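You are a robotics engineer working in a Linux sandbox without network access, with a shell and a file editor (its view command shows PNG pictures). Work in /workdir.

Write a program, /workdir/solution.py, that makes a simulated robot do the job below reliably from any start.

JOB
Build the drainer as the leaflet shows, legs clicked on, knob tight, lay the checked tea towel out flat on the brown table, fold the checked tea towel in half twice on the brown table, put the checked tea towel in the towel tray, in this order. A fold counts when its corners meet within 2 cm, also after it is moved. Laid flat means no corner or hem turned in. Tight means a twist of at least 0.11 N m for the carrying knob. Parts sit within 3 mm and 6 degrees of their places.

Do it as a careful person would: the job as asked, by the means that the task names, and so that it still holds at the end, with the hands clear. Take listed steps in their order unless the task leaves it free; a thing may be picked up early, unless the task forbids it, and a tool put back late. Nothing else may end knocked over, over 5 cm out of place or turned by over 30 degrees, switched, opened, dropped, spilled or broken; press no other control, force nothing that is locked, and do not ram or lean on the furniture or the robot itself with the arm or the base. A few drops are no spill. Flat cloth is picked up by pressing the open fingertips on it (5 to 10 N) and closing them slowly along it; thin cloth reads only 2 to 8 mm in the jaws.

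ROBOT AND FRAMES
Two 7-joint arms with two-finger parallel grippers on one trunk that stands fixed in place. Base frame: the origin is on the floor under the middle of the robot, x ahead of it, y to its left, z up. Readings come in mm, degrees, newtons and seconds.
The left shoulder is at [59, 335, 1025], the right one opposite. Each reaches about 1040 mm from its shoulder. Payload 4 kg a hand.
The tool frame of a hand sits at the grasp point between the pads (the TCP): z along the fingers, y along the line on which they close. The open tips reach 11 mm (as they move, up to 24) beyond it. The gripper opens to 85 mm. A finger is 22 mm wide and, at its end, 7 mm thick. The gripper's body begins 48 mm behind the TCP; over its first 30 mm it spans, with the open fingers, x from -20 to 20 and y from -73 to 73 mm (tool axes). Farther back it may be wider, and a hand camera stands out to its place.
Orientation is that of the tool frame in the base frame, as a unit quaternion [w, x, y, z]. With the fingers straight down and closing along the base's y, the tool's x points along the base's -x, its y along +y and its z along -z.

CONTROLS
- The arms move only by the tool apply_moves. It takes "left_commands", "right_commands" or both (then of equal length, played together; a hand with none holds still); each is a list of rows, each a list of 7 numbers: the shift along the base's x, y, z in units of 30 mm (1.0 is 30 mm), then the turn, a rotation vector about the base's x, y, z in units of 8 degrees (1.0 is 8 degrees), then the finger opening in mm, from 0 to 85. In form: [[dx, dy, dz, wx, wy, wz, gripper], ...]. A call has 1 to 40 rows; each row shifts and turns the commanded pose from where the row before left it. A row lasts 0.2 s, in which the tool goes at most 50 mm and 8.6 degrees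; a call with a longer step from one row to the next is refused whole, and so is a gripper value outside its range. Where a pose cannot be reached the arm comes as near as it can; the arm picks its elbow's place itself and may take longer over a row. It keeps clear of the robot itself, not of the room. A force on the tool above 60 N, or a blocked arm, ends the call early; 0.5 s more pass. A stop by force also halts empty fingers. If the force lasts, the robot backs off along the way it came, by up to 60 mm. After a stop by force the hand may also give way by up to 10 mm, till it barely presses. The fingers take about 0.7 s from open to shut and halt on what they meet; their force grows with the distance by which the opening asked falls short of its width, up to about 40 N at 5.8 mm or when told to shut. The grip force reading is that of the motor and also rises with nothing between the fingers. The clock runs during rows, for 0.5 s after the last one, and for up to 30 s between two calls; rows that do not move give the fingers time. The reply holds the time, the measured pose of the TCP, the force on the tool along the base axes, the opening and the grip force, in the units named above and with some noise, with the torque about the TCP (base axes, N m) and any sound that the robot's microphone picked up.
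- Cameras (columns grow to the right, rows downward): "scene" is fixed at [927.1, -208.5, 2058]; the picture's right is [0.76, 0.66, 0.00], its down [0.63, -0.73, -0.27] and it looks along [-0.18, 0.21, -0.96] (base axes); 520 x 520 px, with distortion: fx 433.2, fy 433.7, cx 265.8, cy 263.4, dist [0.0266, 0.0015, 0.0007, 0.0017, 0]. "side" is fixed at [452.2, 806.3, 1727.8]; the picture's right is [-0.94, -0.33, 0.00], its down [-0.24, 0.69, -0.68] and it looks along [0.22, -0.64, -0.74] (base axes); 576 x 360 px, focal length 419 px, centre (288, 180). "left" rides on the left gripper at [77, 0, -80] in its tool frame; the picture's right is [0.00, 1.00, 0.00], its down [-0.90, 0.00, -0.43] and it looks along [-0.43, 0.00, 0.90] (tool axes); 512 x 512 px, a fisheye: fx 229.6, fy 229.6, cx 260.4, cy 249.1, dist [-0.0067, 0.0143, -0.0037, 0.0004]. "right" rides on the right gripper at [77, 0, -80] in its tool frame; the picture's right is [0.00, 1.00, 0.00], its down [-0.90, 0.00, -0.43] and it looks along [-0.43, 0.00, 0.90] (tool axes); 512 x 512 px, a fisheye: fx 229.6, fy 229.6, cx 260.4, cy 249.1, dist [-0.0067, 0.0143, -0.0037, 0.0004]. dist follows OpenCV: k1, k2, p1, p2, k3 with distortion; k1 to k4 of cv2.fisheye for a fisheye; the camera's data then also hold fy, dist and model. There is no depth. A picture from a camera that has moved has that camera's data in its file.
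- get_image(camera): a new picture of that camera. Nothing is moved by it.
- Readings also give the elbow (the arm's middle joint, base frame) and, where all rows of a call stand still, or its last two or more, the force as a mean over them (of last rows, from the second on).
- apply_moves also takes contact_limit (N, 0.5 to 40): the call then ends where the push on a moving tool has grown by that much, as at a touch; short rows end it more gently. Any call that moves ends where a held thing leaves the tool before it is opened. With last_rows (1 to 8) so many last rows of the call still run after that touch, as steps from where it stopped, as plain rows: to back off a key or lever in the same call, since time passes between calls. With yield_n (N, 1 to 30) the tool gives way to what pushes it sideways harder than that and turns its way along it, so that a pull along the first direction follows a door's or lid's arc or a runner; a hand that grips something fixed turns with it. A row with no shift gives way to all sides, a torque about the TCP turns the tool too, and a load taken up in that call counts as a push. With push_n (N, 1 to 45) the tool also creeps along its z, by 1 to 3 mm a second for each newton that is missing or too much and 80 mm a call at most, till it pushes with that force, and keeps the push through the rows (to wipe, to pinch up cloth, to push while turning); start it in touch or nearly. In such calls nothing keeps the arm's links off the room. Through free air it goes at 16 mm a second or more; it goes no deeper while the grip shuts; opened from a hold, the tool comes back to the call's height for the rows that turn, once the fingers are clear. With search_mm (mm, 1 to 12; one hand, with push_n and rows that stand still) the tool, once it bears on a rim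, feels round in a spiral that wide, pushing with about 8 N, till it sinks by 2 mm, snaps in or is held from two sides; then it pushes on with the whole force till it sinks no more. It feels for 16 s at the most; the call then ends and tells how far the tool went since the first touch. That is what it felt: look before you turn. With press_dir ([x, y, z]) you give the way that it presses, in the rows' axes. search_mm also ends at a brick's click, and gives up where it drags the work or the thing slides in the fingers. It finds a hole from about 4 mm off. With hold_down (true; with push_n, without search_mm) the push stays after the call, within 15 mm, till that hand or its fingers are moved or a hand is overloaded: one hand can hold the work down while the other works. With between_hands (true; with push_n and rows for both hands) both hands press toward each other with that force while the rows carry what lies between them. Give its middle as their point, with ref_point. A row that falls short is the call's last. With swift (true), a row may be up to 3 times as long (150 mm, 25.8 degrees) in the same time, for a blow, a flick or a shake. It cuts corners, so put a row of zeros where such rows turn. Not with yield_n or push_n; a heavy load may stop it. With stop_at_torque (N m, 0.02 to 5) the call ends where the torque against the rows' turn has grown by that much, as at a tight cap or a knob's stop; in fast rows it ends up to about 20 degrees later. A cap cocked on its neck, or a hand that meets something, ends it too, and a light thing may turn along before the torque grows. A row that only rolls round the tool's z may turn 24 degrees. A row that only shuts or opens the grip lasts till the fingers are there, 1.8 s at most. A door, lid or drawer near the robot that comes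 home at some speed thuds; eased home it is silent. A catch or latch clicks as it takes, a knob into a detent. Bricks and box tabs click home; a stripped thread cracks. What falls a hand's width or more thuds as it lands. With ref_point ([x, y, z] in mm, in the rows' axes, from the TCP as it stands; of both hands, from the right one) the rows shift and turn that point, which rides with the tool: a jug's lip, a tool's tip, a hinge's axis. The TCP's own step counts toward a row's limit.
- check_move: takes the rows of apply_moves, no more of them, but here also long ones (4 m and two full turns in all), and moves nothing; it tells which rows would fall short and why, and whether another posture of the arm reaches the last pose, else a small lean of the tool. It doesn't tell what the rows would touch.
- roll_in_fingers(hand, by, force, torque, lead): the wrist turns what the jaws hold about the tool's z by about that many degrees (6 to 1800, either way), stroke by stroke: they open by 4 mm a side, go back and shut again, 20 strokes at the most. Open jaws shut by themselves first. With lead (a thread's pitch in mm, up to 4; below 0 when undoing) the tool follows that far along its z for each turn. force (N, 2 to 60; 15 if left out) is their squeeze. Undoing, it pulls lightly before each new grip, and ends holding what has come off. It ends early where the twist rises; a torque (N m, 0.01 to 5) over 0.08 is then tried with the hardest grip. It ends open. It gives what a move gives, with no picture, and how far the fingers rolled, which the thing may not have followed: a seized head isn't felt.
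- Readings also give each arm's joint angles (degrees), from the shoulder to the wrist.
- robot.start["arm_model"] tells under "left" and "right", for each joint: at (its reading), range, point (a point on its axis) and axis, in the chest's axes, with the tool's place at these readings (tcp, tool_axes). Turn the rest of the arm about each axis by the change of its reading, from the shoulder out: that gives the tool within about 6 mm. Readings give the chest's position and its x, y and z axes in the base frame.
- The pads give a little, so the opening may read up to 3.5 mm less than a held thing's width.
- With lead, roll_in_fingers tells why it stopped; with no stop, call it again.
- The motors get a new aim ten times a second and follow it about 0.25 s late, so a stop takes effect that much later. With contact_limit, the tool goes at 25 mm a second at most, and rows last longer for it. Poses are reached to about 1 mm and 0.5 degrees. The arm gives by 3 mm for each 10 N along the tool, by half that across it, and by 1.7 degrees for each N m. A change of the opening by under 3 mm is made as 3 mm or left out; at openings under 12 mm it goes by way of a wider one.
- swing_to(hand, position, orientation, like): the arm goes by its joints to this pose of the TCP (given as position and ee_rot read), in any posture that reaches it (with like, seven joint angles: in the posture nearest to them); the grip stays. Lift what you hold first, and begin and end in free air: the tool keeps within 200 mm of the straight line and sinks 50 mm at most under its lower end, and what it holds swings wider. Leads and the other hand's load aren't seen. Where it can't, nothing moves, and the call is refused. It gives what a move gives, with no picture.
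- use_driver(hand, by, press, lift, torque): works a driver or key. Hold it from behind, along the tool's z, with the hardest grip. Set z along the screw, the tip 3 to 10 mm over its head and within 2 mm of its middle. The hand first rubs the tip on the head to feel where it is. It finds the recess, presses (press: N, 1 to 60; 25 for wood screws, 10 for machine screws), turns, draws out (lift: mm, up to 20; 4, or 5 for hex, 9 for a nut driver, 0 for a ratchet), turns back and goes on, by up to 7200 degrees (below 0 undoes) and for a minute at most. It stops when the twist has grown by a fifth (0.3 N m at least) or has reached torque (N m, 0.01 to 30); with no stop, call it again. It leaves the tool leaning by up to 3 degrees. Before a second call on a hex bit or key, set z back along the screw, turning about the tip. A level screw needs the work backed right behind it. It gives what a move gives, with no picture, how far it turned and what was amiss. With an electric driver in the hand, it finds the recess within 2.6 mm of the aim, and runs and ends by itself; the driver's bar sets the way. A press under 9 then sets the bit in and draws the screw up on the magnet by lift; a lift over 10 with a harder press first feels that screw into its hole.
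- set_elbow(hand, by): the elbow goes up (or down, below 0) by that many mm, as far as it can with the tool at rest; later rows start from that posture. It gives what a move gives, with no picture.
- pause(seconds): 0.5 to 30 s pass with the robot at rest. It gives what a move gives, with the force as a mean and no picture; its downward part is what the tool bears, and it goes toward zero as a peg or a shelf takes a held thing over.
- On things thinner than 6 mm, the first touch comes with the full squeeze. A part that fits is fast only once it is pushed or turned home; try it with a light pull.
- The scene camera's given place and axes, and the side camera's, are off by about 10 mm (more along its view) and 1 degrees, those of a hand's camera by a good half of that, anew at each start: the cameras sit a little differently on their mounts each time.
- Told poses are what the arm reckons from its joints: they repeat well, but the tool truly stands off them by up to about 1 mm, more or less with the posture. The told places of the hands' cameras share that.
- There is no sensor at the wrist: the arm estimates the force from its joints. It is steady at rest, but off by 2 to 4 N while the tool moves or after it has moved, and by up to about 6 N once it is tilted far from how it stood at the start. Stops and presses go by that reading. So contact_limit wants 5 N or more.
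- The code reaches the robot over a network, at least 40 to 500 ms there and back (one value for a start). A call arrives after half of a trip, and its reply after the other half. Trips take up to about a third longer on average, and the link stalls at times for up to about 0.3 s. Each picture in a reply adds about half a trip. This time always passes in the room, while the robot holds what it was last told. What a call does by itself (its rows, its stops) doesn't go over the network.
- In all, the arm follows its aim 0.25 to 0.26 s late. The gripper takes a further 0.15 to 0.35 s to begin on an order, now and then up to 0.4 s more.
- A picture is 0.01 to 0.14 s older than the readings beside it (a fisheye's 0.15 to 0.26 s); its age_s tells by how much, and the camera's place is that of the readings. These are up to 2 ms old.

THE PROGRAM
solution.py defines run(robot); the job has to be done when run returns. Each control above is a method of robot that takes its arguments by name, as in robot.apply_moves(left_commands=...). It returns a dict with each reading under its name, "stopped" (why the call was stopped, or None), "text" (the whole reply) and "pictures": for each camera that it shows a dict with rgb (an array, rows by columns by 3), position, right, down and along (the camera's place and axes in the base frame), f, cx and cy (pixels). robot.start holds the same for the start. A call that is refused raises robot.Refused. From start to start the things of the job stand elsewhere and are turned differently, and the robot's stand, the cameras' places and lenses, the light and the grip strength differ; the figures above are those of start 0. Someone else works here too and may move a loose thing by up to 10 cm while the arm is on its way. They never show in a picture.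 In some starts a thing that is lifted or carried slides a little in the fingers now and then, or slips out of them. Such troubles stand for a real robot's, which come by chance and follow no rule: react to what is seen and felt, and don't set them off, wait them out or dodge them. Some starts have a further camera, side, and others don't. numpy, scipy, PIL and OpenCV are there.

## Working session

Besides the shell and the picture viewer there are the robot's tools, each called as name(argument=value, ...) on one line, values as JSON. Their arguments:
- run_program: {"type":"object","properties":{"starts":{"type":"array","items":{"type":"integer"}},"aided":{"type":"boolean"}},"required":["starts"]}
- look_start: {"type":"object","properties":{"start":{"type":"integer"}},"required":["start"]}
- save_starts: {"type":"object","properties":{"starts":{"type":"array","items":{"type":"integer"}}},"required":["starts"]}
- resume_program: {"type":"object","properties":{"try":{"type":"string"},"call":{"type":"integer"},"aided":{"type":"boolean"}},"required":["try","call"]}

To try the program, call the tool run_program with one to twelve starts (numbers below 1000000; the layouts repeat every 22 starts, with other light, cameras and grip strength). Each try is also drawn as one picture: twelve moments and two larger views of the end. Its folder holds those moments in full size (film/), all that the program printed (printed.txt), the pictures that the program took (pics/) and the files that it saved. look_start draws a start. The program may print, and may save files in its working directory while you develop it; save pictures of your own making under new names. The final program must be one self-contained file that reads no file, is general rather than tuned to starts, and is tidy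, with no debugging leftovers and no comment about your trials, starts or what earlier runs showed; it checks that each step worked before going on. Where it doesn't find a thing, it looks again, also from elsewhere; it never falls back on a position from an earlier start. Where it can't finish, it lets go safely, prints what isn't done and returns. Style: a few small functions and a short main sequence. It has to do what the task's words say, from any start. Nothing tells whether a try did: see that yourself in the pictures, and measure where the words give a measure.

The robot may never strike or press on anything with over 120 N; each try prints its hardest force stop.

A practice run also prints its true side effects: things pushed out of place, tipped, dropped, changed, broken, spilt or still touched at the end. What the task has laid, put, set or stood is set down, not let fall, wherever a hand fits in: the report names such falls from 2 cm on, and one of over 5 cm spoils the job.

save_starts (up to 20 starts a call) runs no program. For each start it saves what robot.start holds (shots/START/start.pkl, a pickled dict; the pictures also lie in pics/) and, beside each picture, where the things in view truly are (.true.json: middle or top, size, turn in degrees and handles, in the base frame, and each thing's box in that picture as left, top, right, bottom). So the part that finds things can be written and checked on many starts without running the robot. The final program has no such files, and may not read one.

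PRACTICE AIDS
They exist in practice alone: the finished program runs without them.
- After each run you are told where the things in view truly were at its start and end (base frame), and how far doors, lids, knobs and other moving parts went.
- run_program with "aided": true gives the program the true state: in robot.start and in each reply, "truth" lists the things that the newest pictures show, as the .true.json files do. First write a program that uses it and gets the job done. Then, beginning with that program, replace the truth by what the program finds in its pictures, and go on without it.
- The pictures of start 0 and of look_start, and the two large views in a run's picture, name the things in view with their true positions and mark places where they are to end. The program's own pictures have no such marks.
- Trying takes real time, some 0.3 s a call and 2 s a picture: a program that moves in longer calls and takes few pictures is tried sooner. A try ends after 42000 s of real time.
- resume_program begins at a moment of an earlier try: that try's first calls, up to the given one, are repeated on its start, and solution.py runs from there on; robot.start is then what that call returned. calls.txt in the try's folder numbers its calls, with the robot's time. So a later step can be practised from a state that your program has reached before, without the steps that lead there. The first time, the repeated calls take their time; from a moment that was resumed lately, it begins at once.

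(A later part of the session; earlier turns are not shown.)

run_program(starts=[1001,1006,222,223,230,232,233,234,235,237,238,239], aided=true)

```text
start 1001: the program ran to its end; ended at 1135 s after 560 calls; force stops 0; side effects: none; picture: runs/031_start1001/film.png
truly, at the start (base frame, mm): drainer base middle [612.0, 368.0, 754.0], turned -81.0 degrees; hole plate middle [818.0, 341.0, 755.0], turned -84.0 degrees; cutlery cup middle [720.0, 170.0, 789.0], turned -75.0 degrees; cutlery cup middle [627.0, 128.0, 789.0], turned -72.0 degrees; cutlery cup middle [728.0, 85.0, 789.0], turned -84.0 degrees; cutlery cup middle [653.0, -91.0, 789.0], turned -52.0 degrees; marker ring middle [562.0, -62.0, 744.0], turned -89.0 degrees; drainer leg middle [618.0, 228.0, 773.0], turned -72.0 degrees; drainer leg middle [536.0, 220.0, 773.0], turned -54.0 degrees; drainer leg middle [592.0, 187.0, 773.0], turned -107.0 degrees; drainer leg middle [526.0, 143.0, 773.0], turned -92.0 degrees; carrying knob middle [558.0, 27.0, 773.0], turned -78.0 degrees; checked tea towel middle [820.0, -42.0, 759.0], its own corners [[788.0, -34.0, 741.0], [814.0, -189.0, 741.0], [760.0, 1.0, 767.0], [782.0, 147.0, 746.0]], 17% lying open; brown table top [810.0, -10.0, 740.0], turned -90.0 degrees; towel tray top [695.0, -420.0, 744.0], turned -90.0 degrees; towel tray middle [695.0, -420.0, 755.0], turned -90.0 degrees
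truly, at the end (base frame, mm): drainer base middle [612.0, 368.0, 754.0], turned -81.0 degrees; hole plate middle [612.0, 368.0, 828.0], turned -80.0 degrees; cutlery cup middle [640.0, 407.0, 797.0], turned -76.0 degrees; cutlery cup middle [651.0, 340.0, 797.0], turned -43.0 degrees; cutlery cup middle [573.0, 395.0, 797.0], turned -85.0 degrees; cutlery cup middle [584.0, 327.0, 797.0], turned -51.0 degrees; marker ring middle [612.0, 368.0, 823.0], turned -56.0 degrees; drainer leg middle [668.0, 446.0, 789.0], turned -72.0 degrees; drainer leg middle [690.0, 312.0, 789.0], turned -26.0 degrees; drainer leg middle [534.0, 424.0, 789.0], turned -101.0 degrees; drainer leg middle [556.0, 290.0, 789.0], turned -91.0 degrees; carrying knob middle [612.0, 368.0, 865.0], turned -74.0 degrees; checked tea towel middle [694.0, -423.0, 747.0], its own corners [[566.0, -507.0, 748.0], [567.0, -509.0, 747.0], [569.0, -510.0, 745.0], [572.0, -511.0, 752.0]], 26% lying open; brown table top [810.0, -10.0, 740.0], turned -90.0 degrees; towel tray top [694.0, -421.0, 744.0], turned -90.0 degrees; towel tray middle [694.0, -421.0, 755.0], turned -90.0 degrees
t 1135.0

start 1006: the program ran to its end; ended at 1394 s after 671 calls; force stops 0; side effects: red towel is still touched; picture: runs/031_start1006/film.png
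truly, at the start (base frame, mm): drainer base middle [618.0, 418.0, 754.0], turned -100.0 degrees; hole plate middle [812.0, 379.0, 755.0], turned -93.0 degrees; cutlery cup middle [708.0, 165.0, 789.0], turned -66.0 degrees; cutlery cup middle [624.0, 180.0, 789.0], turned -95.0 degrees; cutlery cup middle [624.0, 37.0, 789.0], turned -106.0 degrees; cutlery cup middle [652.0, -111.0, 789.0], turned -68.0 degrees; marker ring middle [553.0, -57.0, 744.0], turned -89.0 degrees; drainer leg middle [594.0, 123.0, 773.0], turned -83.0 degrees; drainer leg middle [590.0, 245.0, 773.0], turned -76.0 degrees; drainer leg middle [523.0, 144.0, 773.0], turned -80.0 degrees; drainer leg middle [532.0, 74.0, 773.0], turned -98.0 degrees; carrying knob middle [558.0, 16.0, 773.0], turned -76.0 degrees; checked tea towel middle [820.0, -42.0, 759.0], its own corners [[788.0, -34.0, 741.0], [814.0, -189.0, 741.0], [760.0, 1.0, 767.0], [782.0, 147.0, 746.0]], 17% lying open; brown table top [810.0, -10.0, 740.0], turned -90.0 degrees; towel tray top [695.0, -420.0, 744.0], turned -90.0 degrees
truly, at the end (base frame, mm): drainer base middle [618.0, 418.0, 754.0], turned -100.0 degrees; hole plate middle [618.0, 418.0, 828.0], turned -100.0 degrees; cutlery cup middle [646.0, 379.0, 797.0], turned -62.0 degrees; cutlery cup middle [658.0, 446.0, 797.0], turned -99.0 degrees; cutlery cup middle [590.0, 457.0, 797.0], turned -108.0 degrees; cutlery cup middle [580.0, 390.0, 797.0], turned -70.0 degrees; marker ring middle [618.0, 418.0, 823.0], turned -76.0 degrees; drainer leg middle [564.0, 497.0, 789.0], turned -41.0 degrees; drainer leg middle [697.0, 473.0, 789.0], turned -127.0 degrees; drainer leg middle [673.0, 339.0, 789.0], turned -67.0 degrees; drainer leg middle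 [539.0, 363.0, 789.0], turned -100.0 degrees; carrying knob middle [618.0, 418.0, 865.0], turned -112.0 degrees; checked tea towel middle [701.0, -23.0, 742.0], its own corners [[537.0, -206.0, 741.0], [520.0, 204.0, 741.0], [883.0, 227.0, 741.0], [826.0, -209.0, 741.0]], 89% lying open; brown table top [810.0, -10.0, 740.0], turned -90.0 degrees; towel tray top [695.0, -420.0, 744.0], turned -90.0 degrees; towel tray middle [695.0, -420.0, 755.0], turned -90.0 degrees
ERROR TimeoutError('cap')
t 1394.2

start 222: the program ran to its end; ended at 873 s after 435 calls; force stops 0; side effects: cd leg on the floor; cd cup on the floor; cd leg on the floor; cd cup on the floor; cd leg on the floor; cd cup on the floor; picture: runs/031_start222/film.png
truly, at the start (base frame, mm): drainer base middle [617.0, 394.0, 754.0], turned -93.0 degrees; hole plate middle [809.0, 345.0, 755.0], turned -97.0 degrees; cutlery cup middle [647.0, 204.0, 789.0], turned -64.0 degrees; cutlery cup middle [723.0, 116.0, 789.0], turned -85.0 degrees; cutlery cup middle [641.0, 85.0, 789.0], turned -87.0 degrees; cutlery cup middle [682.0, -132.0, 789.0], turned -86.0 degrees; marker ring middle [535.0, 45.0, 744.0], turned -74.0 degrees; drainer leg middle [534.0, 238.0, 773.0], turned -78.0 degrees; drainer leg middle [579.0, 164.0, 773.0], turned -55.0 degrees; drainer leg middle [536.0, 123.0, 773.0], turned -66.0 degrees; drainer leg middle [609.0, -37.0, 773.0], turned -59.0 degrees; carrying knob middle [651.0, 14.0, 773.0], turned -84.0 degrees; checked tea towel middle [820.0, -42.0, 759.0], its own corners [[788.0, -34.0, 741.0], [814.0, -189.0, 741.0], [760.0, 1.0, 767.0], [782.0, 147.0, 746.0]], 17% lying open; brown table top [810.0, -10.0, 740.0], turned -90.0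 degrees; towel tray top [695.0, -420.0, 744.0], turned -90.0 degrees; towel tray middle [695.0, -420.0, 755.0], turned -90.0 degrees
truly, at the end (base frame, mm): drainer base middle [617.0, 394.0, 754.0], turned -93.0 degrees; hole plate middle [808.0, 354.0, 755.0], turned -93.0 degrees; cutlery cup middle [787.0, 169.0, 26.0], turned -173.0 degrees; cutlery cup middle [235.0, 591.0, 26.0], turned -80.0 degrees; cutlery cup middle [463.0, 0.0, 26.0], turned -163.0 degrees; cutlery cup middle [696.0, -412.0, 26.0], turned -137.0 degrees; marker ring middle [445.0, -166.0, 4.0], turned -86.0 degrees; drainer leg middle [-678.0, 315.0, 8.0], turned -13.0 degrees; drainer leg middle [602.0, 126.0, 8.0], turned 84.0 degrees; drainer leg middle [409.0, 203.0, 8.0], turned 15.0 degrees; drainer leg middle [378.0, -402.0, 8.0], turned -21.0 degrees; carrying knob middle [326.0, 184.0, 13.0], turned 4.0 degrees; checked tea towel middle [415.0, -19.0, 1012.0], its own corners [[377.0, -212.0, 857.0], [412.0, 211.0, 822.0], [459.0, 210.0, 1132.0], [448.0, -225.0, 1139.0]], 21% lying open; brown table top [810.0, -10.0, 740.0], turned -90.0 degrees; towel tray top [695.0, -420.0, 744.0], turned -90.0 degrees
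flat 215.3
folded True 465.1
ERROR TimeoutError('cap')
t 872.8

start 223: the program ran to its end; ended at 881 s after 354 calls; force stops 0; side effects: cd leg on the floor; cd cup on the floor; cd leg on the floor; cd cup on the floor; cd leg on the floor; cd cup on the floor; picture: runs/031_start223/film.png
truly, at the start (base frame, mm): drainer base middle [618.0, 369.0, 754.0], turned -92.0 degrees; hole plate middle [809.0, 372.0, 755.0], turned -88.0 degrees; cutlery cup middle [679.0, 214.0, 789.0], turned -74.0 degrees; cutlery cup middle [707.0, 41.0, 789.0], turned -75.0 degrees; cutlery cup middle [699.0, -43.0, 789.0], turned -92.0 degrees; cutlery cup middle [705.0, -135.0, 789.0], turned -71.0 degrees; marker ring middle [557.0, -126.0, 744.0], turned -111.0 degrees; drainer leg middle [543.0, 226.0, 773.0], turned -117.0 degrees; drainer leg middle [592.0, 142.0, 773.0], turned -73.0 degrees; drainer leg middle [561.0, 179.0, 773.0], turned -89.0 degrees; drainer leg middle [678.0, 121.0, 773.0], turned -54.0 degrees; carrying knob middle [559.0, 5.0, 773.0], turned -57.0 degrees; checked tea towel middle [820.0, -42.0, 759.0], its own corners [[788.0, -34.0, 741.0], [814.0, -189.0, 741.0], [760.0, 1.0, 767.0], [782.0, 147.0, 746.0]], 17% lying open; brown table top [810.0, -10.0, 740.0], turned -90.0 degrees; towel tray top [695.0, -420.0, 744.0], turned -90.0 degrees; towel tray middle [695.0, -420.0, 755.0], turned -90.0 degrees
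truly, at the end (base frame, mm): drainer base middle [618.0, 369.0, 754.0], turned -92.0 degrees; hole plate middle [809.0, 372.0, 755.0], turned -88.0 degrees; cutlery cup middle [630.0, 282.0, 26.0], turned -143.0 degrees; cutlery cup middle [546.0, 265.0, 26.0], turned -151.0 degrees; cutlery cup middle [300.0, -192.0, 26.0], turned -143.0 degrees; cutlery cup middle [473.0, 218.0, 26.0], turned 30.0 degrees; marker ring middle [794.0, 55.0, 4.0], turned -7.0 degrees; drainer leg middle [309.0, 232.0, 8.0], turned -49.0 degrees; drainer leg middle [404.0, 202.0, 8.0], turned -140.0 degrees; drainer leg middle [358.0, 152.0, 8.0], turned -69.0 degrees; drainer leg middle [437.0, 87.0, 8.0], turned 148.0 degrees; carrying knob middle [391.0, -141.0, 13.0], turned 143.0 degrees; checked tea towel middle [591.0, -2.0, 741.0], its own corners [[408.0, -226.0, 739.0], [420.0, 222.0, 763.0], [765.0, 261.0, 741.0], [733.0, -218.0, 741.0]], 94% lying open; brown table top [810.0, -10.0, 740.0], turned -90.0 degrees; towel tray top [693.0, -420.0, 744.0], turned -90.0 degrees; towel tray middle [693.0, -420.0, 755.0], turned -90.0 degrees
flat 255.7
folded True 568.2
ERROR TimeoutError('cap')
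t 880.4

start 230: the program ran to its end; ended at 800 s after 383 calls; force stops 0; side effects: cd leg on the floor; cd cup on the floor; cd leg on the floor; cd cup on the floor; cd leg on the floor; cd cup on the floor; picture: runs/031_start230/film.png
truly, at the start (base frame, mm): drainer base middle [613.0, 371.0, 754.0], turned -85.0 degrees; hole plate middle [823.0, 326.0, 755.0], turned -82.0 degrees; cutlery cup middle [636.0, 225.0, 789.0], turned -68.0 degrees; cutlery cup middle [722.0, 146.0, 789.0], turned -64.0 degrees; cutlery cup middle [703.0, -31.0, 789.0], turned -88.0 degrees; cutlery cup middle [693.0, 50.0, 789.0], turned -116.0 degrees; marker ring middle [602.0, -139.0, 744.0], turned -71.0 degrees; drainer leg middle [535.0, 222.0, 773.0], turned -96.0 degrees; drainer leg middle [659.0, 122.0, 773.0], turned -119.0 degrees; drainer leg middle [572.0, 253.0, 773.0], turned -85.0 degrees; drainer leg middle [580.0, 90.0, 773.0], turned -78.0 degrees; carrying knob middle [613.0, -30.0, 773.0], turned -82.0 degrees; checked tea towel middle [820.0, -42.0, 759.0], its own corners [[788.0, -34.0, 741.0], [814.0, -189.0, 741.0], [760.0, 1.0, 767.0], [782.0, 147.0, 746.0]], 17% lying open; towel tray top [695.0, -420.0, 744.0], turned -90.0 degrees
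truly, at the end (base frame, mm): drainer base middle [613.0, 371.0, 754.0], turned -85.0 degrees; hole plate middle [822.0, 341.0, 755.0], turned -86.0 degrees; cutlery cup middle [516.0, 297.0, 26.0], turned -68.0 degrees; cutlery cup middle [106.0, -521.0, 26.0], turned -26.0 degrees; cutlery cup middle [865.0, -549.0, 26.0], turned -135.0 degrees; cutlery cup middle [453.0, 245.0, 26.0], turned 21.0 degrees; marker ring middle [422.0, -162.0, 4.0], turned -95.0 degrees; drainer leg middle [-140.0, 634.0, 8.0], turned 85.0 degrees; drainer leg middle [447.0, 132.0, 8.0], turned 142.0 degrees; drainer leg middle [178.0, 224.0, 8.0], turned -161.0 degrees; drainer leg middle [230.0, -83.0, 8.0], turned 148.0 degrees; carrying knob middle [464.0, -84.0, 13.0], turned -54.0 degrees; checked tea towel middle [693.0, -424.0, 747.0], its own corners [[563.0, -508.0, 750.0], [566.0, -510.0, 747.0], [566.0, -513.0, 745.0], [570.0, -512.0, 751.0]], 26% lying open; brown table top [810.0, -10.0, 740.0], turned -90.0 degrees; towel tray top [693.0, -421.0, 744.0], turned -91.0 degrees; towel tray middle [693.0, -421.0, 755.0], turned -91.0 degrees
flat 300.4
O flat 394.5
P flat 473.9
R flat 553.8
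folded True 799.9
t 799.9

start 232: the program ran to its end; ended at 707 s after 345 calls; force stops 0; side effects: cd leg on the floor; cd leg on the floor; cd cup on the floor; cd leg on the floor; cd cup on the floor; cd leg on the floor; picture: runs/031_start232/film.png
truly, at the start (base frame, mm): drainer base middle [621.0, 352.0, 754.0], turned -89.0 degrees; hole plate middle [807.0, 352.0, 755.0], turned -84.0 degrees; cutlery cup middle [720.0, 103.0, 789.0], turned -55.0 degrees; cutlery cup middle [658.0, 212.0, 789.0], turned -84.0 degrees; cutlery cup middle [717.0, -66.0, 789.0], turned -104.0 degrees; cutlery cup middle [625.0, 50.0, 789.0], turned -80.0 degrees; marker ring middle [630.0, -129.0, 744.0], turned -56.0 degrees; drainer leg middle [592.0, 149.0, 773.0], turned -93.0 degrees; drainer leg middle [532.0, 180.0, 773.0], turned -97.0 degrees; drainer leg middle [685.0, 6.0, 773.0], turned -93.0 degrees; drainer leg middle [570.0, 63.0, 773.0], turned -104.0 degrees; carrying knob middle [552.0, 20.0, 773.0], turned -97.0 degrees; checked tea towel middle [820.0, -42.0, 759.0], its own corners [[788.0, -34.0, 741.0], [814.0, -189.0, 741.0], [760.0, 1.0, 767.0], [782.0, 147.0, 746.0]], 17% lying open; brown table top [810.0, -10.0, 740.0], turned -90.0 degrees; towel tray top [695.0, -420.0, 744.0], turned -90.0 degrees; towel tray middle [695.0, -420.0, 755.0], turned -90.0 degrees
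truly, at the end (base frame, mm): drainer base middle [621.0, 352.0, 754.0], turned -89.0 degrees; hole plate middle [807.0, 352.0, 755.0], turned -84.0 degrees; cutlery cup middle [190.0, -107.0, 71.0], turned -42.0 degrees; cutlery cup middle [-544.0, -199.0, 26.0], turned -16.0 degrees; cutlery cup middle [498.0, 351.0, 26.0], turned -144.0 degrees; cutlery cup middle [507.0, -16.0, 26.0], turned -149.0 degrees; marker ring middle [428.0, -129.0, 4.0], turned -46.0 degrees; drainer leg middle [527.0, 422.0, 8.0], turned 160.0 degrees; drainer leg middle [411.0, 202.0, 8.0], turned 171.0 degrees; drainer leg middle [300.0, -54.0, 8.0], turned -19.0 degrees; drainer leg middle [227.0, -161.0, 8.0], turned 128.0 degrees; carrying knob middle [444.0, -55.0, 13.0], turned -157.0 degrees; checked tea towel middle [695.0, -419.0, 747.0], its own corners [[569.0, -502.0, 748.0], [569.0, -508.0, 747.0], [570.0, -512.0, 745.0], [572.0, -507.0, 751.0]], 26% lying open; brown table top [810.0, -10.0, 740.0], turned -90.0 degrees; towel tray top [694.0, -420.0, 744.0], turned -90.0 degrees; towel tray middle [694.0, -420.0, 755.0], turned -90.0 degrees
flat 261.2
F flat 318.4
R flat 386.8
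P flat 456.7
folded True 706.6
t 706.6

start 233: the program ran to its end; ended at 820 s after 426 calls; force stops 0; side effects: cd leg on the floor; cd cup on the floor; cd leg on the floor; cd cup on the floor; cd leg on the floor; cd cup on the floor; picture: runs/031_start233/film.png
truly, at the start (base frame, mm): drainer base middle [627.0, 373.0, 754.0], turned -88.0 degrees; hole plate middle [812.0, 411.0, 755.0], turned -88.0 degrees; cutlery cup middle [665.0, 212.0, 789.0], turned -103.0 degrees; cutlery cup middle [706.0, 61.0, 789.0], turned -90.0 degrees; cutlery cup middle [641.0, 129.0, 789.0], turned -89.0 degrees; cutlery cup middle [641.0, -75.0, 789.0], turned -112.0 degrees; marker ring middle [627.0, -177.0, 744.0], turned -88.0 degrees; drainer leg middle [589.0, 203.0, 773.0], turned -67.0 degrees; drainer leg middle [535.0, 244.0, 773.0], turned -79.0 degrees; drainer leg middle [602.0, 256.0, 773.0], turned -75.0 degrees; drainer leg middle [681.0, -2.0, 773.0], turned -75.0 degrees; carrying knob middle [561.0, 27.0, 773.0], turned -101.0 degrees; checked tea towel middle [820.0, -42.0, 759.0], its own corners [[788.0, -34.0, 741.0], [814.0, -189.0, 741.0], [760.0, 1.0, 767.0], [782.0, 147.0, 746.0]], 17% lying open; brown table top [810.0, -10.0, 740.0], turned -90.0 degrees; towel tray top [695.0, -420.0, 744.0], turned -90.0 degrees; towel tray middle [695.0, -420.0, 755.0], turned -90.0 degrees
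truly, at the end (base frame, mm): drainer base middle [627.0, 373.0, 754.0], turned -88.0 degrees; hole plate middle [812.0, 411.0, 755.0], turned -88.0 degrees; cutlery cup middle [75.0, 607.0, 26.0], turned 110.0 degrees; cutlery cup middle [1013.0, 469.0, 26.0], turned -55.0 degrees; cutlery cup middle [516.0, 604.0, 26.0], turned -113.0 degrees; cutlery cup middle [537.0, -18.0, 26.0], turned -49.0 degrees; marker ring middle [432.0, -177.0, 4.0], turned 71.0 degrees; drainer leg middle [444.0, 221.0, 8.0], turned -165.0 degrees; drainer leg middle [367.0, 431.0, 8.0], turned -131.0 degrees; drainer leg middle [453.0, 288.0, 8.0], turned -113.0 degrees; drainer leg middle [420.0, -123.0, 33.0], turned -51.0 degrees; carrying knob middle [486.0, 151.0, 13.0], turned -4.0 degrees; checked tea towel middle [694.0, -418.0, 747.0], its own corners [[568.0, -505.0, 748.0], [568.0, -509.0, 746.0], [569.0, -512.0, 745.0], [575.0, -508.0, 751.0]], 26% lying open; brown table top [810.0, -10.0, 740.0], turned -90.0 degrees; towel tray top [694.0, -420.0, 744.0], turned -90.0 degrees; towel tray middle [694.0, -420.0, 755.0], turned -90.0 degrees
flat 327.9
O flat 467.5
G flat 512.6
R flat 568.9
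folded True 819.3
t 819.3

start 234: the program ran to its end; ended at 863 s after 571 calls; force stops 1, the hardest at 71 N; side effects: cd cup on the floor; cd leg on the floor; cd cup on the floor; cd cup on the floor; cd leg on the floor; cd ring on the floor; picture: runs/031_start234/film.png
truly, at the start (base frame, mm): drainer base middle [608.0, 363.0, 754.0], turned -80.0 degrees; hole plate middle [816.0, 372.0, 755.0], turned -90.0 degrees; cutlery cup middle [722.0, 223.0, 789.0], turned -89.0 degrees; cutlery cup middle [707.0, 136.0, 789.0], turned -73.0 degrees; cutlery cup middle [687.0, 25.0, 789.0], turned -70.0 degrees; cutlery cup middle [683.0, -106.0, 789.0], turned -94.0 degrees; marker ring middle [617.0, -59.0, 744.0], turned -113.0 degrees; drainer leg middle [594.0, 210.0, 773.0], turned -68.0 degrees; drainer leg middle [540.0, 233.0, 773.0], turned -60.0 degrees; drainer leg middle [655.0, 239.0, 773.0], turned -88.0 degrees; drainer leg middle [579.0, 43.0, 773.0], turned -126.0 degrees; carrying knob middle [612.0, 95.0, 773.0], turned -74.0 degrees; checked tea towel middle [820.0, -42.0, 759.0], its own corners [[788.0, -34.0, 741.0], [814.0, -189.0, 741.0], [760.0, 1.0, 767.0], [782.0, 147.0, 746.0]], 17% lying open; brown table top [810.0, -10.0, 740.0], turned -90.0 degrees; towel tray top [695.0, -420.0, 744.0], turned -90.0 degrees; towel tray middle [695.0, -420.0, 755.0], turned -90.0 degrees
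truly, at the end (base frame, mm): 
ERROR TimeoutError('cap')
t 862.6

start 235: the program ran to its end; ended at 668 s after 349 calls; force stops 0; side effects: cd leg on the floor; cd cup on the floor; cd leg on the floor; cd cup on the floor; cd leg on the floor; cd cup on the floor; picture: runs/031_start235/film.png
truly, at the start (base frame, mm): drainer base middle [622.0, 400.0, 754.0], turned -83.0 degrees; hole plate middle [812.0, 355.0, 755.0], turned -89.0 degrees; cutlery cup middle [753.0, 220.0, 789.0], turned -86.0 degrees; cutlery cup middle [673.0, 115.0, 789.0], turned -123.0 degrees; cutlery cup middle [675.0, 31.0, 789.0], turned -109.0 degrees; cutlery cup middle [716.0, -141.0, 789.0], turned -71.0 degrees; marker ring middle [565.0, -116.0, 744.0], turned -69.0 degrees; drainer leg middle [662.0, 246.0, 773.0], turned -60.0 degrees; drainer leg middle [607.0, 260.0, 773.0], turned -106.0 degrees; drainer leg middle [605.0, 80.0, 773.0], turned -72.0 degrees; drainer leg middle [615.0, -20.0, 773.0], turned -66.0 degrees; carrying knob middle [634.0, -72.0, 773.0], turned -110.0 degrees; checked tea towel middle [820.0, -42.0, 759.0], its own corners [[788.0, -34.0, 741.0], [814.0, -189.0, 741.0], [760.0, 1.0, 767.0], [782.0, 147.0, 746.0]], 17% lying open; brown table top [810.0, -10.0, 740.0], turned -90.0 degrees; towel tray top [695.0, -420.0, 744.0], turned -90.0 degrees
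truly, at the end (base frame, mm): drainer base middle [622.0, 400.0, 754.0], turned -83.0 degrees; hole plate middle [812.0, 355.0, 755.0], turned -89.0 degrees; cutlery cup middle [406.0, -284.0, 26.0], turned 2.0 degrees; cutlery cup middle [499.0, 186.0, 26.0], turned -44.0 degrees; cutlery cup middle [758.0, -540.0, 26.0], turned -143.0 degrees; cutlery cup middle [759.0, -644.0, 26.0], turned -148.0 degrees; marker ring middle [484.0, -377.0, 4.0], turned 166.0 degrees; drainer leg middle [388.0, 496.0, 8.0], turned 10.0 degrees; drainer leg middle [463.0, 111.0, 8.0], turned -2.0 degrees; drainer leg middle [297.0, 19.0, 8.0], turned 37.0 degrees; drainer leg middle [224.0, -180.0, 8.0], turned -154.0 degrees; carrying knob middle [430.0, -110.0, 33.0], turned -106.0 degrees; checked tea towel middle [693.0, -417.0, 747.0], its own corners [[567.0, -499.0, 748.0], [568.0, -508.0, 747.0], [568.0, -513.0, 745.0], [572.0, -504.0, 750.0]], 27% lying open; brown table top [810.0, -10.0, 740.0], turned -90.0 degrees; towel tray top [694.0, -420.0, 744.0], turned -90.0 degrees; towel tray middle [694.0, -420.0, 755.0], turned -90.0 degrees
flat 217.9
P flat 277.1
G flat 361.7
R flat 419.7
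folded True 667.8
t 667.8

start 237: the program ran to its end; ended at 726 s after 333 calls; force stops 0; side effects: cd leg on the floor; cd cup on the floor; cd leg on the floor; cd cup on the floor; cd leg on the floor; cd cup on the floor; picture: runs/031_start237/film.png
truly, at the start (base frame, mm): drainer base middle [616.0, 348.0, 754.0], turned -99.0 degrees; hole plate middle [813.0, 370.0, 755.0], turned -88.0 degrees; cutlery cup middle [681.0, 200.0, 789.0], turned -96.0 degrees; cutlery cup middle [615.0, 127.0, 789.0], turned -84.0 degrees; cutlery cup middle [682.0, 32.0, 789.0], turned -79.0 degrees; cutlery cup middle [714.0, -74.0, 789.0], turned -123.0 degrees; marker ring middle [563.0, 63.0, 744.0], turned -90.0 degrees; drainer leg middle [597.0, 193.0, 773.0], turned -89.0 degrees; drainer leg middle [560.0, 169.0, 773.0], turned -78.0 degrees; drainer leg middle [546.0, 133.0, 773.0], turned -98.0 degrees; drainer leg middle [682.0, 94.0, 773.0], turned -118.0 degrees; carrying knob middle [566.0, 7.0, 773.0], turned -108.0 degrees; checked tea towel middle [820.0, -42.0, 759.0], its own corners [[788.0, -34.0, 741.0], [814.0, -189.0, 741.0], [760.0, 1.0, 767.0], [782.0, 147.0, 746.0]], 17% lying open; brown table top [810.0, -10.0, 740.0], turned -90.0 degrees; towel tray top [695.0, -420.0, 744.0], turned -90.0 degrees; towel tray middle [695.0, -420.0, 755.0], turned -90.0 degrees
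truly, at the end (base frame, mm): drainer base middle [616.0, 348.0, 754.0], turned -99.0 degrees; hole plate middle [813.0, 370.0, 755.0], turned -88.0 degrees; cutlery cup middle [207.0, 245.0, 26.0], turned 81.0 degrees; cutlery cup middle [789.0, 4.0, 26.0], turned -112.0 degrees; cutlery cup middle [136.0, -342.0, 26.0], turned -33.0 degrees; cutlery cup middle [535.0, -511.0, 26.0], turned -165.0 degrees; marker ring middle [331.0, 87.0, 4.0], turned -89.0 degrees; drainer leg middle [267.0, -25.0, 8.0], turned 10.0 degrees; drainer leg middle [419.0, 321.0, 8.0], turned -161.0 degrees; drainer leg middle [290.0, -74.0, 8.0], turned -32.0 degrees; drainer leg middle [259.0, 17.0, 8.0], turned 109.0 degrees; carrying knob middle [416.0, -167.0, 13.0], turned 3.0 degrees; checked tea towel middle [613.0, -25.0, 742.0], its own corners [[531.0, 234.0, 741.0], [533.0, -282.0, 741.0], [527.0, -285.0, 743.0], [526.0, 231.0, 742.0]], 51% lying open; brown table top [810.0, -10.0, 740.0], turned -90.0 degrees; towel tray top [695.0, -420.0, 744.0], turned -90.0 degrees; towel tray middle [695.0, -420.0, 755.0], turned -90.0 degrees
flat 257.2
R flat 327.6
O flat 470.9
F flat 683.7
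folded False 725.0
t 725.0

start 238: the program ran to its end; ended at 886 s after 410 calls; force stops 0; side effects: cd leg on the floor; cd cup on the floor; cd leg on the floor; cd cup on the floor; cd leg on the floor; cd cup on the floor; picture: runs/031_start238/film.png
truly, at the start (base frame, mm): drainer base middle [614.0, 362.0, 754.0], turned -96.0 degrees; hole plate middle [810.0, 387.0, 755.0], turned -88.0 degrees; cutlery cup middle [711.0, 114.0, 789.0], turned -94.0 degrees; cutlery cup middle [609.0, 108.0, 789.0], turned -87.0 degrees; cutlery cup middle [622.0, 37.0, 789.0], turned -87.0 degrees; cutlery cup middle [714.0, -56.0, 789.0], turned -65.0 degrees; marker ring middle [623.0, -82.0, 744.0], turned -111.0 degrees; drainer leg middle [615.0, 206.0, 773.0], turned -115.0 degrees; drainer leg middle [533.0, 189.0, 773.0], turned -129.0 degrees; drainer leg middle [613.0, 167.0, 773.0], turned -99.0 degrees; drainer leg middle [684.0, 54.0, 773.0], turned -73.0 degrees; carrying knob middle [553.0, 23.0, 773.0], turned -90.0 degrees; checked tea towel middle [820.0, -42.0, 759.0], its own corners [[788.0, -34.0, 741.0], [814.0, -189.0, 741.0], [760.0, 1.0, 767.0], [782.0, 147.0, 746.0]], 17% lying open; brown table top [810.0, -10.0, 740.0], turned -90.0 degrees; towel tray top [695.0, -420.0, 744.0], turned -90.0 degrees
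truly, at the end (base frame, mm): drainer base middle [614.0, 362.0, 754.0], turned -96.0 degrees; hole plate middle [810.0, 387.0, 755.0], turned -88.0 degrees; cutlery cup middle [289.0, -25.0, 46.0], turned -71.0 degrees; cutlery cup middle [1171.0, -69.0, 26.0], turned 4.0 degrees; cutlery cup middle [67.0, 507.0, 26.0], turned 23.0 degrees; cutlery cup middle [325.0, -241.0, 26.0], turned -138.0 degrees; marker ring middle [340.0, -25.0, 4.0], turned 78.0 degrees; drainer leg middle [286.0, 13.0, 8.0], turned 147.0 degrees; drainer leg middle [317.0, 178.0, 8.0], turned 172.0 degrees; drainer leg middle [338.0, 91.0, 8.0], turned -83.0 degrees; carrying knob middle [494.0, -179.0, 13.0], turned 159.0 degrees; checked tea towel middle [649.0, -18.0, 730.0], its own corners [[878.0, -205.0, 741.0], [503.0, -193.0, 640.0], [496.0, 158.0, 629.0], [793.0, 95.0, 741.0]], 71% lying open; brown table top [810.0, -10.0, 740.0], turned -90.0 degrees; towel tray top [695.0, -420.0, 744.0], turned -90.0 degrees; leaflet middle [1016.0, 370.0, 873.0], turned -91.0 degrees
flat 285.2
ERROR TimeoutError('cap')
t 886.0

start 239: the program ran to its end; ended at 841 s after 429 calls; force stops 0; side effects: cd leg on the floor; cd cup on the floor; cd leg on the floor; cd cup on the floor; cd leg on the floor; cd cup on the floor; picture: runs/031_start239/film.png
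truly, at the start (base frame, mm): drainer base middle [614.0, 406.0, 754.0], turned -84.0 degrees; hole plate middle [817.0, 376.0, 755.0], turned -84.0 degrees; cutlery cup middle [711.0, 206.0, 789.0], turned -69.0 degrees; cutlery cup middle [636.0, 123.0, 789.0], turned -75.0 degrees; cutlery cup middle [713.0, 98.0, 789.0], turned -90.0 degrees; cutlery cup middle [653.0, -121.0, 789.0], turned -111.0 degrees; marker ring middle [596.0, -49.0, 744.0], turned -72.0 degrees; drainer leg middle [593.0, 234.0, 773.0], turned -121.0 degrees; drainer leg middle [530.0, 199.0, 773.0], turned -105.0 degrees; drainer leg middle [565.0, 168.0, 773.0], turned -104.0 degrees; drainer leg middle [681.0, -3.0, 773.0], turned -67.0 degrees; carrying knob middle [599.0, 10.0, 773.0], turned -84.0 degrees; checked tea towel middle [820.0, -42.0, 759.0], its own corners [[788.0, -34.0, 741.0], [814.0, -189.0, 741.0], [760.0, 1.0, 767.0], [782.0, 147.0, 746.0]], 17% lying open; brown table top [810.0, -10.0, 740.0], turned -90.0 degrees; towel tray top [695.0, -420.0, 744.0], turned -90.0 degrees; towel tray middle [695.0, -420.0, 755.0], turned -90.0 degrees
truly, at the end (base frame, mm): drainer base middle [614.0, 406.0, 754.0], turned -84.0 degrees; hole plate middle [817.0, 376.0, 755.0], turned -84.0 degrees; cutlery cup middle [1118.0, -4359.0, 26.0], turned -70.0 degrees; cutlery cup middle [545.0, 122.0, 26.0], turned -90.0 degrees; cutlery cup middle [434.0, 325.0, 26.0], turned 179.0 degrees; cutlery cup middle [264.0, 63.0, 26.0], turned -179.0 degrees; marker ring middle [179.0, -842.0, 4.0], turned -141.0 degrees; drainer leg middle [472.0, 206.0, 8.0], turned 15.0 degrees; drainer leg middle [223.0, 185.0, 8.0], turned 112.0 degrees; drainer leg middle [433.0,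 125.0, 33.0], turned 79.0 degrees; drainer leg middle [436.0, -203.0, 8.0], turned -49.0 degrees; carrying knob middle [460.0, -81.0, 13.0], turned -8.0 degrees; checked tea towel middle [693.0, -418.0, 747.0], its own corners [[568.0, -505.0, 748.0], [566.0, -506.0, 746.0], [571.0, -515.0, 745.0], [573.0, -507.0, 753.0]], 26% lying open; brown table top [810.0, -10.0, 740.0], turned -90.0 degrees; towel tray top [694.0, -420.0, 744.0], turned -90.0 degrees; towel tray middle [694.0, -420.0, 755.0], turned -90.0 degrees
flat 398.0
R flat 470.7
F flat 528.1
P flat 587.3
folded True 840.8
t 840.8
```

```bash
cd /workdir; for s in 1001 1006 222 223 230 232; do echo "== $s"; sh cl.sh 031 $s; done
```

```text
== 1001

S1 (273,118,286,89) a0.180 b320/166/358/335 top797 g(157,51,199,181,337,149) |open l(791,103) l(791,103) l(791,103) T(3.9,3)>(2.1,38) r(778,-24) str418 
S2 (508,333,470,312) a0.860 b273/228/373/302 top762 g(510,544,300,334,584,429) |hem1/1 l(789,217) r(790,-220) l(789,216) r(790,-216) T(5.7,5),(6.0,7)>(2.4,37),(2.4,38) str421 
S3 (510,372,508,362) a1.016 b289/294/305/312 top749 g(514,628,364,371,631,510) |fold l(703,226) r(710,-254) offl2/5 offr2/4 
S4 (508,184,512,184) a0.508 b274/296/304/276 top752 g(516,514,11,4,513,511) |turn |fold |take 
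S5 (456,174,462,174) a0.451 b310/286/360/332 top751 g(512,508,10,3,510,506) 
S6 (486,170,502,178) a0.491 b353/325/305/383 top751 g(512,509,10,8,513,510) 
S7 (252,176,258,188) a0.254 b323/299/294/276 top756 g(7,10,4,6,6,9) |put |take 
S8 (254,174,258,188) a0.254 b315/314/292/268 top756 g(7,10,4,6,6,9) 
S9 (252,188,252,174) a0.249 b289/264/327/312 top756 g(6,18,13,8,5,18) T(3.9,38),(6.3,4)>(3.9,38),(3.9,37) 
S10 (252,180,248,184) a0.249 b296/327/291/245 top761 g(2,5,3,8,7,7) !!DONE
== 1006

S1 (269,119,279,95) a0.180 b323/166/314/343 top797 g(157,51,199,181,337,149) |open l(790,102) r(776,-25) |back r(782,-24) r(783,-25) T(1.9,38),(6.7,9)>(1.9,38),(3.3,40) str283 
S2 (319,344,223,325) a0.508 b356/327/281/297 top775 g(251,430,305,342,445,345) |hem-10/1 l(777,63) r(711,-183) r(712,-180) T(2.2,41),(7.0,10)>(2.2,40),(2.2,41) str292 
S3 (360,338,370,358) a0.684 b294/299/294/274 top767 g(252,493,297,371,367,319) |hem4/-1 l(528,138) r(547,-157) |back r(552,-154) str332 
S4 (358,376,372,364) a0.718 b309/287/314/309 top761 g(243,465,355,373,427,277) |hem1/1 l(833,168) r(823,-139) |back l(828,163) str354 
S5 (408,370,414,374) a0.824 b310/287/310/302 top756 g(322,496,370,371,486,324) |hem-1/-1 l(534,199) r(520,-151) str386 
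S6 (471,370,432,339) a0.854 b307/210/276/350 top770 g(484,520,312,369,566,373) |hem-0/1 l(831,204) r(796,-216) r(796,-214) T(2.2,40),(6.3,10)>(2.2,40),(3.3,25) |back r(791,-210) r(791,-209) T(2.2,41),(6.7,5)>(2.2,40),(3.7,41) str409 
S7 (480,374,478,337) a0.933 b289/297/266/328 top761 g(489,587,316,376,574,447) |iron 
S8 (494,375,511,328) a0.978 b274/289/287/386 top763 g(494,630,321,375,590,511) |hem-82/-1 l(868,237) r(560,187) l(867,237) T(5.9,4)>(1.9,41) |back r(567,182) str303 
S9 (332,364,386,346) a0.703 b294/309/304/432 top762 g(369,560,275,344,411,400) |hem-93/-1 l(790,135) r(523,165) |back r(526,162) str260 
S10 (444,334,294,334) a0.669 b292/406/253/310 top775 g(308,464,275,231,424,434) |hem-1/1 l(807,195) r(798,-187) |back r(796,-181) r(796,-178) T(2.2,40),(7.8,6)>(2.2,40),(2.2,11) str371 
S11 (446,364,474,358) a0.923 b320/297/328/279 top760 g(453,584,367,305,531,441) |hem1/-1 l(536,186) r(542,-224) r(542,-226) T(2.2,40),(5.2,4)>(2.2,41),(0.0,32) !!STATE['cap'] = 1300; STATE['span'] = 640; _run(arms.robot);  !!TimeoutError: cap
== 222

S1 (273,113,279,95) a0.182 b338/169/302/360 top797 g(157,51,199,181,337,149) |open l(791,102) r(776,-24) r(777,-24) T(1.6,44),(5.2,7)>(1.6,44),(2.0,45) str415 
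S2 (504,320,478,324) a0.865 b264/315/374/309 top755 g(503,545,322,327,601,449) |hem0/1 l(789,239) r(797,-203) str437 
S3 (508,372,504,362) a1.011 b337/284/304/315 top746 g(508,626,367,375,633,510) |fold l(704,236) r(704,-241) offl1/3 offr14/3 
S4 (512,186,508,184) a0.510 b282/278/307/273 top752 g(514,511,5,5,515,512) |turn |fold |take 
S5 (446,186,452,180) a0.447 b278/284/312/271 top749 g(510,507,5,6,511,508) 
S6 (486,178,492,178) a0.483 b291/323/281/345 top747 g(513,510,5,6,515,512) 
S7 (258,184,258,190) a0.260 b279/294/296/279 top758 g(6,8,3,4,8,9) |put |take 
S8 (258,184,258,190) a0.260 b279/286/299/286 top758 g(6,8,3,4,8,9) 
S9 (256,182,252,192) a0.257 b264/305/294/273 top758 g(7,9,3,5,8,8) 
S10 (250,190,248,186) a0.254 b291/294/279/302 top760 g(4,6,3,5,4,4) !!DONE True 
S11 (250,188,256,180) a0.261 b310/294/278/307 top760 g(4,6,3,5,4,4) |fetch r(704,-427) 
S12 (223,167,301,138) a0.246 b325/320/409/445 top799 g(62,43,41,94,150,113) |hem-45/-1 l(848,98) r(685,-77) l(848,97) T(4.0,4),(2.0,44)>(2.0,44),(2.0,44) str361 
S13 (415,213,467,135) a0.602 b320/361/397/356 top770 g(279,332,286,99,378,406) |hem-32/1 l(824,96) r(615,-186) |back r(616,-182) r(616,-182) r(616,-182) T(2.4,45),(4.4,8)>(2.4,45),(4.4,8) T(2.4,45),(4.0,6)>(2.4,45),(4.0,6) T(2.4,45),(4.0,5)>(2.4,45),(3.2,44) str356 
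S14 (470,372,454,327) a0.899 b317/309/300/399 top764 g(423,574,374,313,554,474) |hem6/-1 l(537,152) r(582,-231) r(581,-229) T(2.4,44),(6.0,8)>(2.4,45),(3.2,44) |back r(586,-226) r(586,-225) T(2.4,44),(6.0,9)>(2.4,44),(4.8,36) |back r(590,-223) T(2.4,44),(5.2,10)>(2.4,44),(4.0,45) str375 
S15 (463,279,436,197) a0.592 b287/291/327/348 top777 g(399,482,288,250,529,471) |hem-6/1 l(756,176) r(683,-224) str404 
S16 (490,368,444,358) a0.926 b302/287/268/356 top757 g(414,559,370,350,600,500) |hem2/-1 l(529,198) r(545,-185) |back r(548,-179) r(548,-177) T(2.4,44),(4.8,5)>(2.4,44),(2.0,43) str371 
S17 (485,280,454,246) a0.682 b309/317/279/381 top762 g(403,502,292,279,551,488) |hem-2/1 l(761,185) r(731,-231) l(762,183) T(5.2,6),(2.4,45)>(2.0,45),(2.4,45) str403 !!TimeoutError: cap
== 223

S1 (273,116,281,97) a0.182 b346/167/297/338 top797 g(157,51,199,181,337,149) |open l(792,102) r(776,-23) r(776,-20) T(1.9,24),(7.0,4)>(1.9,23),(3.0,23) str425 
S2 (510,306,498,322) a0.870 b276/338/323/294 top747 g(513,593,321,315,595,490) |hem0/1 l(791,234) r(802,-200) l(792,232) r(803,-198) l(792,232) T(8.1,1),(5.2,2)>(2.2,23),(2.2,24) str420 
S3 (512,368,508,370) a1.021 b307/279/333/307 top748 g(515,632,370,373,633,510) |fold l(701,234) r(704,-248) offl4/3 offr7/3 
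S4 (510,182,514,182) a0.512 b279/292/319/276 top753 g(516,514,4,4,514,512) |turn |fold |take 
S5 (454,180,454,178) a0.447 b289/307/279/333 top751 g(512,509,4,4,510,507) 
S6 (510,172,488,178) a0.493 b330/337/297/296 top748 g(515,512,4,8,515,512) T(4.1,6),(3.3,23)>(3.0,23),(3.3,23) 
S7 (254,184,256,180) a0.252 b304/269/296/302 top756 g(2,6,4,4,3,4) |put |take 
S8 (254,186,250,186) a0.253 b294/268/312/296 top756 g(2,6,4,4,3,4) 
S9 (250,190,244,178) a0.246 b287/282/297/314 top756 g(1,6,4,6,7,8) T(4.4,22),(8.1,3)>(4.4,22),(4.8,24) 
S10 (248,186,252,188) a0.252 b304/310/296/250 top760 g(2,7,5,7,7,6) !!DONE True 
S11 (254,186,254,192) a0.264 b317/312/279/271 top760 g(2,7,5,7,7,6) |fetch r(698,-426) r(698,-426) T(6.3,3)>(2.2,12) 
S12 (284,158,306,142) a0.280 b333/302/388/448 top807 g(84,95,68,89,170,153) |hem-37/-1 l(828,117) r(686,-86) l(828,117) r(686,-87) T(6.7,4),(5.5,2)>(3.3,23),(2.2,23) |back l(828,109) l(828,110) T(7.8,6),(1.9,23)>(4.1,23),(1.9,23) str358 
S13 (435,353,380,176) a0.645 b314/358/297/365 top776 g(308,363,296,45,340,408) |hem-24/1 l(810,134) r(647,-200) r(647,-202) T(2.2,23),(5.5,2)>(2.2,23),(0.0,20) |back r(647,-197) r(647,-195) T(2.2,23),(5.2,2)>(2.2,23),(1.5,0) |back r(646,-190) r(645,-189) T(2.2,23),(5.9,3)>(2.2,23),(1.9,23) str385 
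S14 (448,360,500,380) a0.993 b315/374/284/289 top760 g(498,628,360,330,515,425) |hem2/-1 l(543,172) r(550,-265) l(544,169) r(550,-264) r(550,-263) T(7.0,3),(7.0,5)>(2.2,24),(2.2,23) str420 !!TimeoutError: cap
== 230

S1 (271,119,281,95) a0.178 b325/153/309/348 top797 g(157,51,199,181,337,149) |open l(790,104) l(790,104) T(6.5,5)>(3.6,26) |back l(792,97) l(792,97) T(4.4,9)>(3.1,36) r(779,-25) r(779,-25) T(2.9,37),(3.9,3)>(2.9,37),(2.1,36) str390 
S2 (510,304,484,294) a0.838 b286/312/363/309 top758 g(513,535,246,309,585,470) |hem0/1 l(778,235) r(789,-215) |back l(776,230) l(777,232) l(778,232) T(4.7,1),(2.3,37)>(0.0,29),(2.3,36) |back l(774,221) l(774,221) l(774,221) T(8.3,12),(2.3,37)>(8.3,13),(2.3,36) str422 
S3 (506,368,512,366) a1.021 b312/276/279/315 top746 g(509,629,370,371,634,515) !!FORCED O |fold l(735,237) r(697,-245) offl24/27 offr24/19 |back 
S4 (506,342,506,330) a0.945 b319/266/289/325 top762 g(509,613,334,344,611,510) |hem-2/1 l(875,204) r(851,-231) l(876,206) r(851,-227) l(876,206) T(3.9,6),(5.2,4)>(3.9,6),(2.3,36) T(3.6,5),(2.3,37)>(2.1,36),(2.3,36) str421 
S5 (514,366,512,360) a1.018 b304/269/299/317 top749 g(513,631,366,371,632,514) !!FORCED P |hem0/1 l(869,208) r(863,-228) l(869,208) r(863,-226) l(869,208) T(3.1,8),(5.7,5)>(4.4,5),(2.3,37) T(4.4,6),(2.3,36)>(2.3,37),(2.3,37) l(866,207) r(859,-225) r(859,-224) T(2.3,37),(3.9,6)>(2.3,36),(2.3,36) str421 
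S6 (510,368,508,362) a1.019 b320/300/286/320 top746 g(513,632,369,371,633,514) !!FORCED R |hem1/1 l(871,208) r(873,-225) l(871,208) l(871,208) T(3.9,6),(2.3,37)>(3.9,6),(2.3,36) T(3.9,6),(2.3,37)>(2.1,37),(2.1,36) |back l(868,208) r(871,-225) r(871,-224) T(2.3,36),(5.7,4)>(2.3,37),(2.3,37) str420 
S7 (508,368,510,366) a1.018 b320/268/296/314 top747 g(512,634,370,370,631,515) |fold l(704,227) r(713,-254) offl6/5 offr3/2 
S8 (508,184,516,180) a0.508 b273/282/294/297 top760 g(518,519,3,3,516,517) |turn |fold |take 
S9 (454,180,458,174) a0.451 b296/297/264/328 top753 g(513,514,2,2,511,512) 
S10 (492,178,508,172) a0.491 b294/322/299/325 top754 g(515,516,2,9,516,517) 
S11 (256,190,250,180) a0.254 b299/279/304/284 top757 g(6,9,3,5,5,7) |put |take 
S12 (256,190,248,180) a0.253 b287/279/315/279 top757 g(6,9,3,5,5,7) 
S13 (252,190,254,178) a0.251 b294/266/291/299 top757 g(8,10,3,8,10,12) 
S14 (252,180,252,186) a0.252 b282/327/314/255 top760 g(4,7,3,8,6,7) !!DONE True
== 232

S1 (271,118,279,97) a0.183 b322/184/305/345 top797 g(157,51,199,181,337,149) |open l(789,106) l(789,105) T(6.9,7)>(3.9,24) |back l(790,98) l(790,100) T(5.1,5)>(2.1,38) r(777,-24) |back r(782,-23) r(782,-24) T(2.1,37),(5.1,6)>(2.1,37),(2.7,37) str254 
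S2 (314,340,340,252) a0.502 b282/246/305/315 top790 g(317,383,197,351,468,356) |hem-5/1 l(777,76) r(724,-174) str420 
S3 (504,370,510,364) a1.008 b309/297/274/269 top747 g(508,634,363,371,625,515) !!FORCED F |hem2/1 l(847,172) r(882,-234) l(847,172) l(847,172) T(3.9,4),(2.4,37)>(3.9,4),(2.4,38) str402 
S4 (514,374,510,364) a1.013 b268/264/282/299 top746 g(510,629,368,371,633,513) !!FORCED R |hem-3/1 l(885,214) r(867,-224) l(885,212) r(867,-220) T(6.0,5),(5.7,4)>(2.4,38),(2.4,37) |back l(882,210) r(863,-221) r(863,-220) T(2.7,37),(4.8,5)>(2.7,38),(2.4,37) str420 
S5 (506,368,512,372) a1.019 b304/282/300/310 top746 g(513,635,374,371,634,516) !!FORCED P |hem-1/1 l(878,201) r(875,-237) l(878,198) r(874,-235) T(6.0,4),(6.0,5)>(2.4,38),(2.4,24) l(874,197) r(872,-236) r(872,-232) T(2.4,37),(6.3,7)>(2.4,37),(2.1,37) str421 
S6 (506,372,512,372) a1.018 b292/279/286/292 top747 g(509,634,373,372,633,517) |fold l(706,223) r(713,-258) offl3/4 offr0/1 
S7 (506,186,514,184) a0.511 b299/282/300/286 top753 g(517,519,6,5,515,517) |turn |fold |take 
S8 (458,174,454,180) a0.447 b310/302/278/323 top752 g(512,514,4,6,510,512) 
S9 (480,190,496,178) a0.484 b310/259/287/333 top748 g(512,513,5,13,515,516) 
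S10 (252,190,256,182) a0.257 b289/282/297/328 top756 g(6,12,6,6,4,9) |put |take 
S11 (250,188,256,184) a0.258 b305/282/289/350 top756 g(6,12,6,6,4,9) 
S12 (244,190,252,186) a0.252 b282/278/319/317 top756 g(5,12,7,9,8,14) 
S13 (252,190,248,186) a0.251 b279/276/297/266 top760 g(6,10,4,6,5,8) !!DONE True
```

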